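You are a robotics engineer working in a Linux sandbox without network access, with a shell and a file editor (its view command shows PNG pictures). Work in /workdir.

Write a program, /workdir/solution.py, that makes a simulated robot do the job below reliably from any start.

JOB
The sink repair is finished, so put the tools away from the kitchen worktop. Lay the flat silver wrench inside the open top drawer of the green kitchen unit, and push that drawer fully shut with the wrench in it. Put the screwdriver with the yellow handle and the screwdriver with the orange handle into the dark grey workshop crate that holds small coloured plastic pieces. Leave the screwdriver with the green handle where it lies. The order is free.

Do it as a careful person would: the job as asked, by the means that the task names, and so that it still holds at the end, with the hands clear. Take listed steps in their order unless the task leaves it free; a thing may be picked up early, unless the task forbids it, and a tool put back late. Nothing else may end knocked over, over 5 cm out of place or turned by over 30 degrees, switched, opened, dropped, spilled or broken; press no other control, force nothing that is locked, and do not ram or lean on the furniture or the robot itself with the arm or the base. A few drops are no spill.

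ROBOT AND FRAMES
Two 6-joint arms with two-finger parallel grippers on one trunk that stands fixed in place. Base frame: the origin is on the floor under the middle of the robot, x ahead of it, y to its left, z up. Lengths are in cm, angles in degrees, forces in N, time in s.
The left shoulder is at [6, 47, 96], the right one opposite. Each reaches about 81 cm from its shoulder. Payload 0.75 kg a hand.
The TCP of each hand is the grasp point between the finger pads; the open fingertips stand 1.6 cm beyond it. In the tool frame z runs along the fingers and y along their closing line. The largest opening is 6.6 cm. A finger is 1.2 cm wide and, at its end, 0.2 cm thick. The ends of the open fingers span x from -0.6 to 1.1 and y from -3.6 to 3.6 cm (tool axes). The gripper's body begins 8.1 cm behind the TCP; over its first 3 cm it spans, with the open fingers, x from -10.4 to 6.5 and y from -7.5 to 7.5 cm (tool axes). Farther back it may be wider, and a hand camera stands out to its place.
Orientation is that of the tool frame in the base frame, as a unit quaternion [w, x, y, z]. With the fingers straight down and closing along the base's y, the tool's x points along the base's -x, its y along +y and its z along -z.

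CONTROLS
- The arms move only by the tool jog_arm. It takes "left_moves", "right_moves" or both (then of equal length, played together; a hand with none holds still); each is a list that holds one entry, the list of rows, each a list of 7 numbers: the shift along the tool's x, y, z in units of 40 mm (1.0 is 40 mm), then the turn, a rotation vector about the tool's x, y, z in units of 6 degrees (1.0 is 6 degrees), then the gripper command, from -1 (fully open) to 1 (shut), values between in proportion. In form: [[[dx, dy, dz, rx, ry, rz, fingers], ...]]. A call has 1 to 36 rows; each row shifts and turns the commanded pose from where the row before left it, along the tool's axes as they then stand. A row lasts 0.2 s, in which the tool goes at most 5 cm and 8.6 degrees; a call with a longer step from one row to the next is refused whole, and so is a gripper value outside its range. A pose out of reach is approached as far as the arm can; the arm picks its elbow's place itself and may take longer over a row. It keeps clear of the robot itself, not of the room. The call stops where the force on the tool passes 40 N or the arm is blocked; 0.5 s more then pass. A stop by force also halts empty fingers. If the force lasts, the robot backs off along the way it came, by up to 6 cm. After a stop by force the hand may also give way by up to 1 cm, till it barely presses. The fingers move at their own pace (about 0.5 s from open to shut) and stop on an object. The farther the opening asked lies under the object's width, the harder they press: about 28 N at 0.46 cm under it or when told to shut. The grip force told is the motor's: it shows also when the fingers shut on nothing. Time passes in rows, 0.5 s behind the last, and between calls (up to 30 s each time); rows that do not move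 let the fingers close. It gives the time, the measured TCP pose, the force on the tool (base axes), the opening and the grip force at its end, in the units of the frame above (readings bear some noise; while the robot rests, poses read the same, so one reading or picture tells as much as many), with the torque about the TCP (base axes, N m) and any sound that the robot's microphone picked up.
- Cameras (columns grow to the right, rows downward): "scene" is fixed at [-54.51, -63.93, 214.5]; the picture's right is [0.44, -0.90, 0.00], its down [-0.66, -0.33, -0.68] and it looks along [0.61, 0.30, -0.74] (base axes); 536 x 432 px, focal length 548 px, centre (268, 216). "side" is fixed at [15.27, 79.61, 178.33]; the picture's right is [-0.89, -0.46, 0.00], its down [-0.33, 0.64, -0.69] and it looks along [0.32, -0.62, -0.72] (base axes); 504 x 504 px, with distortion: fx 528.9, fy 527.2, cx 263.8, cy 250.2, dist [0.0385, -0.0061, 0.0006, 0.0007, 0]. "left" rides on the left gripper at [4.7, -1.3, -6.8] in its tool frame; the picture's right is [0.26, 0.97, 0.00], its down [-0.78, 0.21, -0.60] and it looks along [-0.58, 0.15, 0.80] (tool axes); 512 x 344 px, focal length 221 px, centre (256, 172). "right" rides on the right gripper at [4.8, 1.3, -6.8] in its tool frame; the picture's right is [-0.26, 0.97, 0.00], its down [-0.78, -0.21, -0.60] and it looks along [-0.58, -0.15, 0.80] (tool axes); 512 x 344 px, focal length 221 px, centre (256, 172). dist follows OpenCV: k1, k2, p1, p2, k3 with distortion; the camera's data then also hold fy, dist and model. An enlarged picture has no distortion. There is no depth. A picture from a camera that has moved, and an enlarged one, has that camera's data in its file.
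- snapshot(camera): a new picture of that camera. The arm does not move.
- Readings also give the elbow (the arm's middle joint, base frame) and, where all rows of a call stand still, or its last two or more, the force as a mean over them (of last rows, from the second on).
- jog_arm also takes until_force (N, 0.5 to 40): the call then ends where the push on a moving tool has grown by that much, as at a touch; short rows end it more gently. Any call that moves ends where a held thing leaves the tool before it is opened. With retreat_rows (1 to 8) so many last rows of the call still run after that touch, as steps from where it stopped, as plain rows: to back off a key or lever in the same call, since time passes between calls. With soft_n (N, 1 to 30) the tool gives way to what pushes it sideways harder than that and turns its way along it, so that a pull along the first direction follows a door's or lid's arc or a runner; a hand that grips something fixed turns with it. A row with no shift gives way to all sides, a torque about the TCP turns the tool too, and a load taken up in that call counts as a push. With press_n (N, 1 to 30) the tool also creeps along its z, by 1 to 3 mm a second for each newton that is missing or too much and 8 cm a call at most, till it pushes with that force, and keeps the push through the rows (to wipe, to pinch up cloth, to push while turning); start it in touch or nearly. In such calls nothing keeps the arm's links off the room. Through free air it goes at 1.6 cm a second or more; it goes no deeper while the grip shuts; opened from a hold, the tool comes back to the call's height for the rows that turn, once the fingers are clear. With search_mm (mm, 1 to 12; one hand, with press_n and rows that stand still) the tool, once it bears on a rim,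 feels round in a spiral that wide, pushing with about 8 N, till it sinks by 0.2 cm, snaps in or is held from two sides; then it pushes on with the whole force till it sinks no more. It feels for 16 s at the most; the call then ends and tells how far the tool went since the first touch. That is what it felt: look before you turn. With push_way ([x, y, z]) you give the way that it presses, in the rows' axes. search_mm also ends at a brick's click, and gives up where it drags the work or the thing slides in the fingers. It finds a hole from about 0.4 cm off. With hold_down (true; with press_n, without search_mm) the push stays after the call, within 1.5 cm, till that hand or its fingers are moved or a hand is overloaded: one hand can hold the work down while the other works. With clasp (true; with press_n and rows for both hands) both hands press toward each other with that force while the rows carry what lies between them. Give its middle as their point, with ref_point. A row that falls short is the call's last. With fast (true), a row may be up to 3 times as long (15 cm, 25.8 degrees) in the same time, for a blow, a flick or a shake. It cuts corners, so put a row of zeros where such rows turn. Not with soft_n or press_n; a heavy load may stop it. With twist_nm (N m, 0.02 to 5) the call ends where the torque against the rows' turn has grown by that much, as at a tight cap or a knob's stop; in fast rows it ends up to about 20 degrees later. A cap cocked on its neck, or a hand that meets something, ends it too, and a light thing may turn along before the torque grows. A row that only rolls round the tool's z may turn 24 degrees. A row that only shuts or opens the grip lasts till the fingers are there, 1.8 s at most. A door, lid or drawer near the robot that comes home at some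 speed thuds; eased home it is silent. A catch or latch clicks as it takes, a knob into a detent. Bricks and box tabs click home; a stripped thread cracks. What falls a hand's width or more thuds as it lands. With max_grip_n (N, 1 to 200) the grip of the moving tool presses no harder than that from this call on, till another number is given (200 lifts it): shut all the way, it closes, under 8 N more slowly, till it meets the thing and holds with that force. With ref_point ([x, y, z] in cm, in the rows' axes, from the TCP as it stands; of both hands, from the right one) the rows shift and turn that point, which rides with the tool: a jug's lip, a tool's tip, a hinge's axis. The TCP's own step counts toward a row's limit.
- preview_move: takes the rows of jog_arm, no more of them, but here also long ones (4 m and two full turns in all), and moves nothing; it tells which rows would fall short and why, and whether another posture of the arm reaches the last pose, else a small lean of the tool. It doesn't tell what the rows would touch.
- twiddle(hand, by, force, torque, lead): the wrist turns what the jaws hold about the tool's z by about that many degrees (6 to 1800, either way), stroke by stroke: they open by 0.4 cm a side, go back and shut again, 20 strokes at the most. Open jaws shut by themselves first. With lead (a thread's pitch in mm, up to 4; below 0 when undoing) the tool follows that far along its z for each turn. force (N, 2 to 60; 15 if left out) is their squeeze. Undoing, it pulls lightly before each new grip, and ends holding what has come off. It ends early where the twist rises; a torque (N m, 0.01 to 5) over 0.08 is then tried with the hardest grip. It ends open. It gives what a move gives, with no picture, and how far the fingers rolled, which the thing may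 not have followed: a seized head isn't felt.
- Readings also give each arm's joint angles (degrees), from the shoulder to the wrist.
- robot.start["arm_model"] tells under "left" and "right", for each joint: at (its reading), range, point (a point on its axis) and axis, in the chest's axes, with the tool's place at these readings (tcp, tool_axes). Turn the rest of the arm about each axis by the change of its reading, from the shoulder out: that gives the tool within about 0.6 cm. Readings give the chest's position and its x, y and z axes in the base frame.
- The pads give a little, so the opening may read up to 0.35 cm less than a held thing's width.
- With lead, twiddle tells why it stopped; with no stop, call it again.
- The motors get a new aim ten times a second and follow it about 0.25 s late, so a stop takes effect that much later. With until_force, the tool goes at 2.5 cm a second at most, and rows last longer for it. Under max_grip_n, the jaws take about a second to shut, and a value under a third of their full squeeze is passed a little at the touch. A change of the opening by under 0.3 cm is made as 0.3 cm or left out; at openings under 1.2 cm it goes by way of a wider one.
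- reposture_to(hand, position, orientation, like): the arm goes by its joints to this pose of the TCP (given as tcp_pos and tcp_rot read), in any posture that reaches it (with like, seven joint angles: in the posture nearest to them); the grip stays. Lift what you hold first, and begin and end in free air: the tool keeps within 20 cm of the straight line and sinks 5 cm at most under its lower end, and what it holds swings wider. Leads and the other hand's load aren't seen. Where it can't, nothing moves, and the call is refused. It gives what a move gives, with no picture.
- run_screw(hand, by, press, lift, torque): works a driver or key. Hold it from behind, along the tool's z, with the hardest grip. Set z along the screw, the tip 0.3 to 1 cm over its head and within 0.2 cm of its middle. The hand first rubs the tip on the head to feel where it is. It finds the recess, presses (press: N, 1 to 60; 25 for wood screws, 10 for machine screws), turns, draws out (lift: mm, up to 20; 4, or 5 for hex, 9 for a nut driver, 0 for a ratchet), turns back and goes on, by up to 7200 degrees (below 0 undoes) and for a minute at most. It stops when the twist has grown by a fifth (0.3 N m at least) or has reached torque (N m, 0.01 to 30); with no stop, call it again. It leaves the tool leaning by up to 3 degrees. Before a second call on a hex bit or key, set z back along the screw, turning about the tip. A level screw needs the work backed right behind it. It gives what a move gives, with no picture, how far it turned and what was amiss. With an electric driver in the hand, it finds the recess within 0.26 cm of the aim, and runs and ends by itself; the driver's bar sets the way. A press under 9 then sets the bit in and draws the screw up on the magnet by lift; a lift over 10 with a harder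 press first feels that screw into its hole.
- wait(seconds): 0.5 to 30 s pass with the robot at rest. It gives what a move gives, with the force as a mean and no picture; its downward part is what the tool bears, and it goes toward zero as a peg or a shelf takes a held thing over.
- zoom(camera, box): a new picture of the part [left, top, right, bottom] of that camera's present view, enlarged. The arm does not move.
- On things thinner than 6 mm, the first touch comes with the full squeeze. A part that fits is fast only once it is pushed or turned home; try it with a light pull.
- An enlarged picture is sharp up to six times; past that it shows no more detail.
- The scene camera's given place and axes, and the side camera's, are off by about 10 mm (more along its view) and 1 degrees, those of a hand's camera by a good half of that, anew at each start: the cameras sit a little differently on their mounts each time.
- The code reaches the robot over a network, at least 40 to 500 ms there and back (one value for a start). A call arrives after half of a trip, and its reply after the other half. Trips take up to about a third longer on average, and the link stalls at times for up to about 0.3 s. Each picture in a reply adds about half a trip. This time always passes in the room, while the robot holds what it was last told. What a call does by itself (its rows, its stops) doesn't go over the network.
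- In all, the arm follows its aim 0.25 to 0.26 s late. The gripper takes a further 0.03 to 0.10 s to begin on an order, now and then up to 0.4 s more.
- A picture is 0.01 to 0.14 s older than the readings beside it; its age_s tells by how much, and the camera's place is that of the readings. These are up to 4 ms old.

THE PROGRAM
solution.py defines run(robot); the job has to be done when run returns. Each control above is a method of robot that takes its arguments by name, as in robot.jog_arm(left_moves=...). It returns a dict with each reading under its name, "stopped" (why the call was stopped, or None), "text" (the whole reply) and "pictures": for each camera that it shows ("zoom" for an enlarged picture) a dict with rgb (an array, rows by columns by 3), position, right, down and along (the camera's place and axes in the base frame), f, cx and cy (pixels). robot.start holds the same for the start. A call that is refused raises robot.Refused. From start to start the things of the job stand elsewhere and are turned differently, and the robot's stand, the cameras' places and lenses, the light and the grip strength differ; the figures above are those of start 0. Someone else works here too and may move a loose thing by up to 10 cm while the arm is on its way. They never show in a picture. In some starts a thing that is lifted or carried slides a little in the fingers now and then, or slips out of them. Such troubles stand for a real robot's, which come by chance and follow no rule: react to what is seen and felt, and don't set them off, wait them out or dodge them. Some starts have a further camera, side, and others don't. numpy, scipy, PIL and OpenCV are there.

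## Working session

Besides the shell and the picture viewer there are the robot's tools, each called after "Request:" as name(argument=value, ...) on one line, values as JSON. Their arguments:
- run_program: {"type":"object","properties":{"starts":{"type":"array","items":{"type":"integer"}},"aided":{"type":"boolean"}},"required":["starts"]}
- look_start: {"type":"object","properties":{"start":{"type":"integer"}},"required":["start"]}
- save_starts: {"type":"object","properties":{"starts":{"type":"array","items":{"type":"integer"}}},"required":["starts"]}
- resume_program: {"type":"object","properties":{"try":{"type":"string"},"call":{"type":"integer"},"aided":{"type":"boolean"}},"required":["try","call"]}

Start 0 reads:
clock: 0.0
left_tcp_pos: [30.03, 47.04, 115.76]
left_tcp_rot: [-0.005, 0.001, 1.0, -0.001]
left_contact_force: [-0.9, 0.0, 0.9]
left_torque: [0.0, -0.03, -0.05]
left_width: 6.59
left_grasp_force: 0.1
left_joint angles: [-0.1, -19.2, 0.0, 90.9, 0.1, 108.9, -0.2]
left_elbow: [1.68, 47.01, 126.29]
right_tcp_pos: [26.51, -32.38, 121.81]
right_tcp_rot: [-0.003, 0.0, 1.0, -0.003]
right_contact_force: [1.1, 0.6, 0.8]
right_torque: [-0.02, 0.0, 0.03]
right_width: 6.59
right_grasp_force: 0.0
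right_joint angles: [35.5, -12.2, 0.0, 71.7, 0.0, 120.9, 35.4]
right_elbow: [5.61, -47.3, 126.61]
chest position: [-0.0, -0.0, 96.01]
chest axes: [[1.0, 0.0, 0.0], [0.0, 1.0, 0.0], [0.0, 0.0, 1.0]]
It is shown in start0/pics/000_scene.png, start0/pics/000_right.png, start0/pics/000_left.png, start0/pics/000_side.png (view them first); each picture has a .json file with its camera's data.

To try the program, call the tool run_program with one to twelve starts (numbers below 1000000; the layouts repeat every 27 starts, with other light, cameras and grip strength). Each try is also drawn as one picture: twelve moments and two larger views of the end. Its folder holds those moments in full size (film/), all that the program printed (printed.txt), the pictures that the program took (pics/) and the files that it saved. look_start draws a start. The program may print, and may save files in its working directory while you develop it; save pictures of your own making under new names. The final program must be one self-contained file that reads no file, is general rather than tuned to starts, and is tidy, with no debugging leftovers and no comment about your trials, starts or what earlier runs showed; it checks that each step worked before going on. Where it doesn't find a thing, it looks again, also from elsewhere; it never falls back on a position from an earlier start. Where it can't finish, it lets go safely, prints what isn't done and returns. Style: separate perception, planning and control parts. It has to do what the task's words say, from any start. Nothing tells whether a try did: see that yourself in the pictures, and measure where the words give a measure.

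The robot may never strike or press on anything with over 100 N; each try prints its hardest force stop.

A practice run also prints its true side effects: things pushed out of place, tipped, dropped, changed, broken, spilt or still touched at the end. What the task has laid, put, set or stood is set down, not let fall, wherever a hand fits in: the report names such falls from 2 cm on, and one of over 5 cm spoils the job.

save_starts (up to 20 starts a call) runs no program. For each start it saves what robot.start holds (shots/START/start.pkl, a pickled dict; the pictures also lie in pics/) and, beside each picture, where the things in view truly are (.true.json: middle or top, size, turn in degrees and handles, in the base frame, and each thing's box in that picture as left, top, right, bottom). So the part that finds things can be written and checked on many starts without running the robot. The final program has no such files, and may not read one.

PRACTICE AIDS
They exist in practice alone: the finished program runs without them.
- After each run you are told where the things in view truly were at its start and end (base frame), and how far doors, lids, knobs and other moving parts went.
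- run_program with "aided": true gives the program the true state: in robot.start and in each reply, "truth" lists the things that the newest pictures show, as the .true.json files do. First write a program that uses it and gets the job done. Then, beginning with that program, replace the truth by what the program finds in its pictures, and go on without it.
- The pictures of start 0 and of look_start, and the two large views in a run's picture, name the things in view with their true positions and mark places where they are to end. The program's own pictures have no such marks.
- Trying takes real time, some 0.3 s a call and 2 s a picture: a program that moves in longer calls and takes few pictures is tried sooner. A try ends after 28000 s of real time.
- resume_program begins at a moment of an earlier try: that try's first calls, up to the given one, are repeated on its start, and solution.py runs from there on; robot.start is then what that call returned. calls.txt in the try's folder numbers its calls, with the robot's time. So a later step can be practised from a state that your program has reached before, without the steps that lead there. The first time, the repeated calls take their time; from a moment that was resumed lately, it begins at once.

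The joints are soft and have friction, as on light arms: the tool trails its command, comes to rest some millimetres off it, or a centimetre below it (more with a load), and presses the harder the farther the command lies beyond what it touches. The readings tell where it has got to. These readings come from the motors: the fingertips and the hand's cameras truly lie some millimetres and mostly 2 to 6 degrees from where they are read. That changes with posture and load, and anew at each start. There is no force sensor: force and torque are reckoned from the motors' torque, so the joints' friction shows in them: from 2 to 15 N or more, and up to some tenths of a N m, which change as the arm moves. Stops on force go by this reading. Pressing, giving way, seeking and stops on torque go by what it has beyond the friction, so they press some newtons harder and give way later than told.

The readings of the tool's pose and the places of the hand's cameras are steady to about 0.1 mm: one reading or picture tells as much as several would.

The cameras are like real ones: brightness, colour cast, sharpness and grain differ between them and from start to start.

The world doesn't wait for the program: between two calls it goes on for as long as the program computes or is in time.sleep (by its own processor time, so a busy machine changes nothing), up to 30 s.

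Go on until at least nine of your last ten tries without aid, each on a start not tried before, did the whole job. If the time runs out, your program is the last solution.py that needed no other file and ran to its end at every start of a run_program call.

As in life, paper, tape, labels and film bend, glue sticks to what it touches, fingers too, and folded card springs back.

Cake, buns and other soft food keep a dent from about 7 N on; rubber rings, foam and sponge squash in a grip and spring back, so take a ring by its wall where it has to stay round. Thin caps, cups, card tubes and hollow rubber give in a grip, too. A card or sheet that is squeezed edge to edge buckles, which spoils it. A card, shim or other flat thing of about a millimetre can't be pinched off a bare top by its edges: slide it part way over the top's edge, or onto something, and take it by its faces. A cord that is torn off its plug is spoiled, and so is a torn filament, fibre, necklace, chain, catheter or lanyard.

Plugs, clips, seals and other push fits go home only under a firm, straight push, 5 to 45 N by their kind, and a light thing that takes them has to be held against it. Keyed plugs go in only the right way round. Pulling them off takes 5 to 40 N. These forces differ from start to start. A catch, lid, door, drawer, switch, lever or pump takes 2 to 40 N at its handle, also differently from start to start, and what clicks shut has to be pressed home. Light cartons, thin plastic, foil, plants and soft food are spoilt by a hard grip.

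```bash
cd /workdir; ls -laR . | head -50; cat start0/pics/*.json; nproc; free -g; python3 -c "import sys, numpy, scipy, cv2, PIL; print(sys.version, numpy.__version__, scipy.__version__, cv2.__version__, PIL.__version__)"; pip list 2>/dev/null
```

```text
.:
total 16
drwxr-xr-x  4 agent agent 4096 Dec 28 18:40 .
drwxr-xr-x 22 root  root  4096 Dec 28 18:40 ..
drwxr-xr-x  2 agent agent 4096 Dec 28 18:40 pics
drwxr-xr-x  3 agent agent 4096 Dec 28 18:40 start0

./pics:
total 8
drwxr-xr-x 2 agent agent 4096 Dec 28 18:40 .
drwxr-xr-x 4 agent agent 4096 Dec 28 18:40 ..

./start0:
total 12
drwxr-xr-x 3 agent agent 4096 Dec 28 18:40 .
drwxr-xr-x 4 agent agent 4096 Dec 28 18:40 ..
drwxr-xr-x 2 agent agent 4096 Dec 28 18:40 pics

./start0/pics:
total 1296
drwxr-xr-x 2 agent agent   4096 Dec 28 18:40 .
drwxr-xr-x 3 agent agent   4096 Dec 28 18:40 ..
-rw-r--r-- 1 agent agent    196 Jan  1  1970 000_left.json
-rw-r--r-- 1 agent agent 255068 Jan  1  1970 000_left.png
-rw-r--r-- 1 agent agent    199 Jan  1  1970 000_right.json
-rw-r--r-- 1 agent agent 250299 Jan  1  1970 000_right.png
-rw-r--r-- 1 agent agent    196 Jan  1  1970 000_scene.json
-rw-r--r-- 1 agent agent 374177 Jan  1  1970 000_scene.png
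-rw-r--r-- 1 agent agent    274 Jan  1  1970 000_side.json
-rw-r--r-- 1 agent agent 412931 Jan  1  1970 000_side.png
{"position": [25.25, 45.75, 122.55], "right": [-0.2544, 0.9671, 0.0002], "down": [0.7811, 0.2053, 0.5898], "along": [0.5703, 0.1502, -0.8075], "f": 221.3, "cx": 256.0, "cy": 172.0, "age_s": 0.016}{"position": [21.71, -31.13, 128.66], "right": [0.2552, 0.9669, -0.0067], "down": [0.7785, -0.2014, 0.5944], "along": [0.5733, -0.1569, -0.8041], "f": 221.3, "cx": 256.0, "cy": 172.0, "age_s": 0.042}{"position": [-54.51, -63.93, 214.5], "right": [0.4426, -0.8967, 0.0], "down": [-0.6611, -0.3263, -0.6756], "along": [0.6058, 0.299, -0.7373], "f": 547.7, "cx": 268.0, "cy": 216.0, "age_s": 0.082}{"position": [15.27, 79.61, 178.33], "right": [-0.8895, -0.457, 0.0], "down": [-0.3287, 0.6398, -0.6947], "along": [0.3175, -0.6179, -0.7193], "f": 528.9, "cx": 263.8, "cy": 250.2, "fy": 527.2, "dist": [0.0385, -0.0061, 0.0006, 0.0007, 0], "model": "radial", "age_s": 0.063}2
               total        used        free      shared  buff/cache   available
Mem:               3           0           3           0           0           3
Swap:              0           0           0
3.13.15 (main, Aug  5 2026, 12:25:43) [GCC 15.3.0] 2.3.5 1.16.1 4.12.0 12.3.0
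```

View /workdir/start0/pics/000_scene.png

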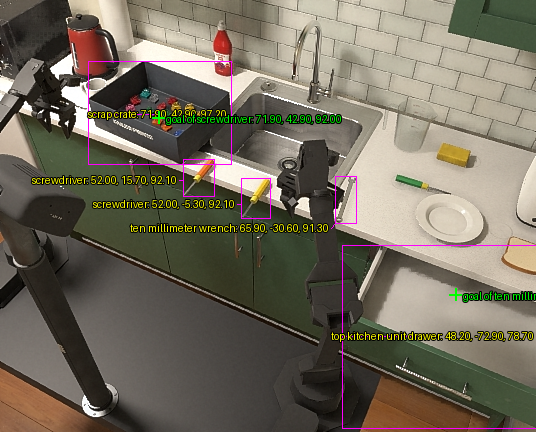

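View /workdir/start0/pics/000_side.png

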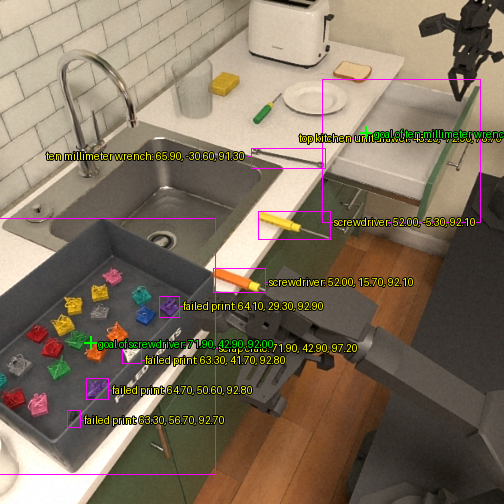

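View /workdir/start0/pics/000_left.png

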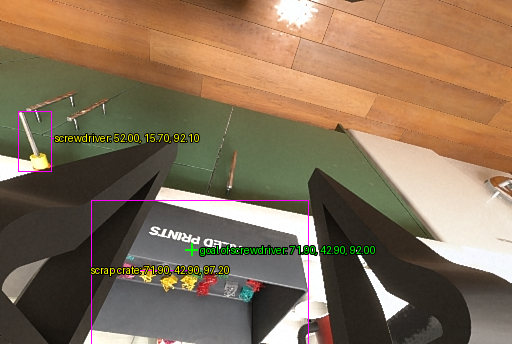

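View /workdir/start0/pics/000_right.png

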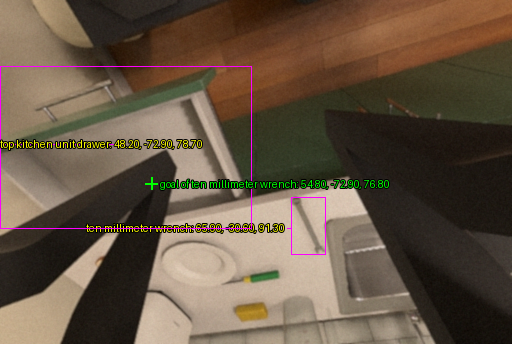

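Request:
save_starts(starts=[0,1,2,3,4,5,6,7,8,9,10,11,12,13,14,15,16,17,18,19])

```text
shots/0: start.pkl, pics/000_scene.true.json, pics/000_right.true.json, pics/000_left.true.json, pics/000_side.true.json
shots/1: start.pkl, pics/000_scene.true.json, pics/000_right.true.json, pics/000_left.true.json, pics/000_side.true.json
shots/2: start.pkl, pics/000_scene.true.json, pics/000_right.true.json, pics/000_left.true.json, pics/000_side.true.json
shots/3: start.pkl, pics/000_scene.true.json, pics/000_right.true.json, pics/000_left.true.json, pics/000_side.true.json
shots/4: start.pkl, pics/000_scene.true.json, pics/000_right.true.json, pics/000_left.true.json, pics/000_side.true.json
shots/5: start.pkl, pics/000_scene.true.json, pics/000_right.true.json, pics/000_left.true.json, pics/000_side.true.json
shots/6: start.pkl, pics/000_scene.true.json, pics/000_right.true.json, pics/000_left.true.json, pics/000_side.true.json
shots/7: start.pkl, pics/000_scene.true.json, pics/000_right.true.json, pics/000_left.true.json, pics/000_side.true.json
shots/8: start.pkl, pics/000_scene.true.json, pics/000_right.true.json, pics/000_left.true.json, pics/000_side.true.json
shots/9: start.pkl, pics/000_scene.true.json, pics/000_right.true.json, pics/000_left.true.json, pics/000_side.true.json
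shots/10: start.pkl, pics/000_scene.true.json, pics/000_right.true.json, pics/000_left.true.json, pics/000_side.true.json
shots/11: start.pkl, pics/000_scene.true.json, pics/000_right.true.json, pics/000_left.true.json, pics/000_side.true.json
shots/12: start.pkl, pics/000_scene.true.json, pics/000_right.true.json, pics/000_left.true.json, pics/000_side.true.json
shots/13: start.pkl, pics/000_scene.true.json, pics/000_right.true.json, pics/000_left.true.json, pics/000_side.true.json
shots/14: start.pkl, pics/000_scene.true.json, pics/000_right.true.json, pics/000_left.true.json, pics/000_side.true.json
shots/15: start.pkl, pics/000_scene.true.json, pics/000_right.true.json, pics/000_left.true.json, pics/000_side.true.json
shots/16: start.pkl, pics/000_scene.true.json, pics/000_right.true.json, pics/000_left.true.json, pics/000_side.true.json
shots/17: start.pkl, pics/000_scene.true.json, pics/000_right.true.json, pics/000_left.true.json, pics/000_side.true.json
shots/18: start.pkl, pics/000_scene.true.json, pics/000_right.true.json, pics/000_left.true.json, pics/000_side.true.json
shots/19: start.pkl, pics/000_scene.true.json, pics/000_right.true.json, pics/000_left.true.json, pics/000_side.true.json
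```

```bash
cd /workdir; ls -R shots/0 shots/1 shots/2; cat shots/0/pics/000_scene.true.json; echo; cat shots/0/pics/000_side.true.json | head -c 1500; python3 -c "
import pickle
s=pickle.load(open('shots/0/start.pkl','rb'))
for k,v in s.items():
    if k=='pictures':
        for c,p in v.items():
            print(c,{a:(b if a!='rgb' else b.shape) for a,b in p.items()})
    else: print(k,':',v)
"
```

```text
shots/0:
pics
start.pkl

shots/0/pics:
000_left.json
000_left.png
000_left.true.json
000_right.json
000_right.png
000_right.true.json
000_scene.json
000_scene.png
000_scene.true.json
000_side.json
000_side.png
000_side.true.json

shots/1:
pics
start.pkl

shots/1/pics:
000_left.json
000_left.png
000_left.true.json
000_right.json
000_right.png
000_right.true.json
000_scene.json
000_scene.png
000_scene.true.json
000_side.json
000_side.png
000_side.true.json

shots/2:
pics
start.pkl

shots/2/pics:
000_left.json
000_left.png
000_left.true.json
000_right.json
000_right.png
000_right.true.json
000_scene.json
000_scene.png
000_scene.true.json
000_side.json
000_side.png
000_side.true.json
{"time_s": 0.0, "things": [{"name": "ten millimeter wrench", "centre": [65.9, -30.6, 91.3], "size": [2.4, 21.1, 0.6], "yaw": 99.0, "tilt": 0, "foot_top_z": [91.0, 91.6], "box": [335, 176, 356, 223]}, {"name": "top kitchen unit drawer inside", "top": [54.8, -72.9, 76.8], "size": [51.3, 48.6], "yaw": -90.0}, {"name": "top kitchen unit drawer", "centre": [48.2, -72.9, 78.7], "handles": [[23.7, -72.9, 80.5]], "moves": "slides", "axis": [-1.0, 0.0, 0.0], "now": 32.0, "shut_open": [0.0, 47.5], "box": [342, 245, 536, 428]}, {"name": "screwdriver", "centre": [52.0, -5.3, 92.1], "size": [2.2, 2.2, 18.0], "yaw": 82.0, "tilt": 90, "foot_top_z": [91.0, 93.2], "box": [241, 178, 270, 218]}, {"name": "scrap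 crate", "centre": [71.9, 42.9, 97.2], "size": [40.0, 30.0, 12.0], "yaw": 85.0, "tilt": 0, "foot_top_z": [91.0, 103.3], "box": [88, 61, 231, 164]}, {"name": "screwdriver", "centre": [52.0, 15.7, 92.1], "size": [2.2, 2.2, 18.0], "yaw": 82.0, "tilt": 90, "foot_top_z": [91.0, 93.2], "box": [183, 159, 214, 196]}, {"name": "failed print", "centre": [63.3, 41.7, 92.8], "size": [3.2, 2.6, 2.3], "yaw": -126.0, "tilt": 0, "foot_top_z": [91.7, 94.0]}, {"name": "failed print", "centre": [63.3, 56.7, 92.7], "size": [3.2, 2.6, 2.3], "yaw": 27.0, "tilt": 0, "foot_top_z": [91.5, 93.9]}, {"name": "failed print", "centre": [64.7, 50.6, 92.8], "size": [3.2, 2.6, 2.3], "yaw": -152.0, "tilt": 0, "foot_top_z": [91.6, 93.9]}, {"name": "failed print", "centre": [64.1, 29.3, 92.9], "size": [3.2, 2.6, 2.3], "yaw": 168.0, "tilt": 0, "foot_top_z": [91.8, 94.1]}]}
{"time_s": 0.0, "things": [{"name": "ten millimeter wrench", "centre": [65.9, -30.6, 91.3], "size": [2.4, 21.1, 0.6], "yaw": 99.0, "tilt": 0, "foot_top_z": [91.0, 91.6], "box": [251, 148, 325, 168]}, {"name": "top kitchen unit drawer inside", "top": [54.8, -72.9, 76.8], "size": [51.3, 48.6], "yaw": -90.0}, {"name": "top kitchen unit drawer", "centre": [48.2, -72.9, 78.7], "handles": [[23.7, -72.9, 80.5]], "moves": "slides", "axis": [-1.0, 0.0, 0.0], "now": 32.0, "shut_open": [0.0, 47.5], "box": [322, 79, 480, 222]}, {"name": "screwdriver", "centre": [52.0, -5.3, 92.1], "size": [2.2, 2.2, 18.0], "yaw": 82.0, "tilt": 90, "foot_top_z": [91.0, 93.2], "box": [258, 211, 330, 239]}, {"name": "scrap crate", "centre": [71.9, 42.9, 97.2], "size": [40.0, 30.0, 12.0], "yaw": 85.0, "tilt": 0, "foot_top_z": [91.0, 103.3], "box": [-3, 218, 215, 474]}, {"name": "screwdriver", "centre": [52.0, 15.7, 92.1], "size": [2.2, 2.2, 18.0], "yaw": 82.0, "tilt": 90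, "foot_top_z": [91.0, 93.2], "box": [213, 268, 265, 292]}, {"name": "failed print", "centre": [63.3, 41.7, 92.8], "size": [3.2, 2.6, 2.3], "yaw": -126.0, "tilt": 0, "foot_top_z": [91.7, 94.0], "box": [122, 343, 141, 363]}, {"name": "failed print", "centre": [63.3, 56.7, 92.7], "size": [3.2, 2.6, 2.3], "yaw": 27.0, "tilt": 0, "foot_top_z": [91.5, 93.9], "box": [67, 410, 80, 427]}, {"name": "failed print", "centre": [64.7, 50.6, 92.8], "size": [3.2, 2.6, 2.3], "yaw": -152.0, "tilt": 0, "foot_top_z": [91.6, 93.9], "box": [86, 378, 108, 399]}, {stopped : None
text : clock: 0.0
left_tcp_pos: [30.03, 47.04, 115.76]
left_tcp_rot: [-0.005, 0.001, 1.0, -0.001]
left_contact_force: [-0.9, 0.0, 0.9]
left_torque: [0.0, -0.03, -0.05]
left_width: 6.59
left_grasp_force: 0.1
left_joint angles: [-0.1, -19.2, 0.0, 90.9, 0.1, 108.9, -0.2]
left_elbow: [1.68, 47.01, 126.29]
right_tcp_pos: [26.51, -32.38, 121.81]
right_tcp_rot: [-0.003, 0.0, 1.0, -0.003]
right_contact_force: [1.1, 0.6, 0.8]
right_torque: [-0.02, 0.0, 0.03]
right_width: 6.59
right_grasp_force: 0.0
right_joint angles: [35.5, -12.2, 0.0, 71.7, 0.0, 120.9, 35.4]
right_elbow: [5.61, -47.3, 126.61]
chest position: [-0.0, -0.0, 96.01]
chest axes: [[1.0, 0.0, 0.0], [0.0, 1.0, 0.0], [0.0, 0.0, 1.0]]
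clock : 0.0
left_tcp_pos : [30.03, 47.04, 115.76]
left_tcp_rot : [-0.005, 0.001, 1.0, -0.001]
left_contact_force : [-0.9, 0.0, 0.9]
left_torque : [0.0, -0.03, -0.05]
left_width : 6.59
left_grasp_force : 0.1
left_joint angles : [-0.1, -19.2, 0.0, 90.9, 0.1, 108.9, -0.2]
left_elbow : [1.68, 47.01, 126.29]
right_tcp_pos : [26.51, -32.38, 121.81]
right_tcp_rot : [-0.003, 0.0, 1.0, -0.003]
right_contact_force : [1.1, 0.6, 0.8]
right_torque : [-0.02, 0.0, 0.03]
right_width : 6.59
right_grasp_force : 0.0
right_joint angles : [35.5, -12.2, 0.0, 71.7, 0.0, 120.9, 35.4]
right_elbow : [5.61, -47.3, 126.61]
chest position : [-0.0, -0.0, 96.01]
chest axes : [[1.0, 0.0, 0.0], [0.0, 1.0, 0.0], [0.0, 0.0, 1.0]]
scene {'position': array([-54.51, -63.93, 214.5 ]), 'right': array([ 0.4426, -0.8967,  0.    ]), 'down': array([-0.6611, -0.3263, -0.6756]), 'along': array([ 0.6058,  0.299 , -0.7373]), 'f': 547.7, 'cx': 268.0, 'cy': 216.0, 'age_s': 0.082, 'rgb': (432, 536, 3)}
right {'position': array([ 21.71, -31.13, 128.66]), 'right': array([ 0.2552,  0.9669, -0.0067]), 'down': array([ 0.7785, -0.2014,  0.5944]), 'along': array([ 0.5733, -0.1569, -0.8041]), 'f': 221.3, 'cx': 256.0, 'cy': 172.0, 'age_s': 0.042, 'rgb': (344, 512, 3)}
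left {'position': array([ 25.25,  45.75, 122.55]), 'right': array([-2.544e-01,  9.671e-01,  2.000e-04]), 'down': array([0.7811, 0.2053, 0.5898]), 'along': array([ 0.5703,  0.1502, -0.8075]), 'f': 221.3, 'cx': 256.0, 'cy': 172.0, 'age_s': 0.016, 'rgb': (344, 512, 3)}
side {'position': array([ 15.27,  79.61, 178.33]), 'right': array([-0.8895, -0.457 ,  0.    ]), 'down': array([-0.3287,  0.6398, -0.6947]), 'along': array([ 0.3175, -0.6179, -0.7193]), 'f': 528.9, 'cx': 263.8, 'cy': 250.2, 'fy': 527.2, 'dist': array([ 0.0385, -0.0061,  0.0006,  0.0007,  0.    ]), 'model': 'radial', 'age_s': 0.063, 'rgb': (504, 504, 3)}
arm_model : {'left': {'at': [-0.1, -19.22, 0.0, 90.87, 0.05, 108.93, -0.2], 'range': [[-175.0, 175.0], [-104.0, 70.0], [0.0, 0.0], [2.0, 178.0], [-175.0, 175.0], [-105.0, 126.0], [-175.0, 175.0]], 'point': [[6.0, 47.0, -4.8], [6.0, 47.0, 0.0], [6.0, 47.0, 0.0], [1.75, 46.99, 30.29], [20.73, 47.03, 36.58], [30.22, 47.04, 39.73], [30.12, 47.03, 29.26]], 'axis': [[0.0, 0.0, -1.0], [-0.0018, 1.0, 0.0], [0.0, 0.0, 0.0], [-0.0018, 1.0, 0.0], [-0.9492, -0.0017, -0.3148], [-0.0015, 1.0, -0.0009], [0.0102, 0.0009, 0.9999]], 'slides': [False, False, False, False, False, False, False], 'tcp': [30.03, 47.03, 19.76], 'tool_axes': [[-1.0, 0.0012, 0.0094], [0.0012, 1.0, -0.0009], [-0.0094, -0.0009, -1.0]]}, 'right': {'at': [35.51, -12.22, 0.0, 71.73, -0.03, 120.94, 35.4], 'range': [[-175.0, 175.0], [-104.0, 70.0], [0.0, 0.0], [2.0, 178.0], [-175.0, 175.0], [-105.0, 126.0], [-175.0, 175.0]], 'point': [[6.0, -47.0, -4.81], [6.0, -47.0, 0.0], [6.0, -47.0, 0.0], [5.57, -47.31, 30.58], [19.6, -37.3, 40.73], [26.61, -32.29, 45.8], [26.55, -32.34, 35.33]], 'axis': [[0.0, 0.0, 1.0], [-0.5808, 0.814, 0.0], [0.0, 0.0, 0.0], [-0.5808, 0.814, 0.0], [0.7014, 0.5005, 0.5074], [-0.5806, 0.8142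, -0.0005], [-0.006, -0.0049, -1.0]], 'slides': [False, False, False, False, False, False, False], 'tcp': [26.5, -32.39, 25.83], 'tool_axes': [[-1.0, -0.0008, 0.0052], [-0.0009, 1.0, -0.0049], [-0.0052, -0.0049, -1.0]]}}
```

Request:
save_starts(starts=[20,21,22,23,24,25,26,27,28,29,30,31,32,33,34,35,36,37,38,39])

```text
shots/20: start.pkl, pics/000_scene.true.json, pics/000_right.true.json, pics/000_left.true.json, pics/000_side.true.json
shots/21: start.pkl, pics/000_scene.true.json, pics/000_right.true.json, pics/000_left.true.json, pics/000_side.true.json
shots/22: start.pkl, pics/000_scene.true.json, pics/000_right.true.json, pics/000_left.true.json, pics/000_side.true.json
shots/23: start.pkl, pics/000_scene.true.json, pics/000_right.true.json, pics/000_left.true.json, pics/000_side.true.json
shots/24: start.pkl, pics/000_scene.true.json, pics/000_right.true.json, pics/000_left.true.json, pics/000_side.true.json
shots/25: start.pkl, pics/000_scene.true.json, pics/000_right.true.json, pics/000_left.true.json, pics/000_side.true.json
shots/26: start.pkl, pics/000_scene.true.json, pics/000_right.true.json, pics/000_left.true.json, pics/000_side.true.json
shots/27: start.pkl, pics/000_scene.true.json, pics/000_right.true.json, pics/000_left.true.json, pics/000_side.true.json
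shots/28: start.pkl, pics/000_scene.true.json, pics/000_right.true.json, pics/000_left.true.json, pics/000_side.true.json
shots/29: start.pkl, pics/000_scene.true.json, pics/000_right.true.json, pics/000_left.true.json, pics/000_side.true.json
shots/30: start.pkl, pics/000_scene.true.json, pics/000_right.true.json, pics/000_left.true.json, pics/000_side.true.json
shots/31: start.pkl, pics/000_scene.true.json, pics/000_right.true.json, pics/000_left.true.json, pics/000_side.true.json
shots/32: start.pkl, pics/000_scene.true.json, pics/000_right.true.json, pics/000_left.true.json, pics/000_side.true.json
shots/33: start.pkl, pics/000_scene.true.json, pics/000_right.true.json, pics/000_left.true.json, pics/000_side.true.json
shots/34: start.pkl, pics/000_scene.true.json, pics/000_right.true.json, pics/000_left.true.json, pics/000_side.true.json
shots/35: start.pkl, pics/000_scene.true.json, pics/000_right.true.json, pics/000_left.true.json, pics/000_side.true.json
shots/36: start.pkl, pics/000_scene.true.json, pics/000_right.true.json, pics/000_left.true.json, pics/000_side.true.json
shots/37: start.pkl, pics/000_scene.true.json, pics/000_right.true.json, pics/000_left.true.json, pics/000_side.true.json
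shots/38: start.pkl, pics/000_scene.true.json, pics/000_right.true.json, pics/000_left.true.json, pics/000_side.true.json
shots/39: start.pkl, pics/000_scene.true.json, pics/000_right.true.json, pics/000_left.true.json, pics/000_side.true.json
```

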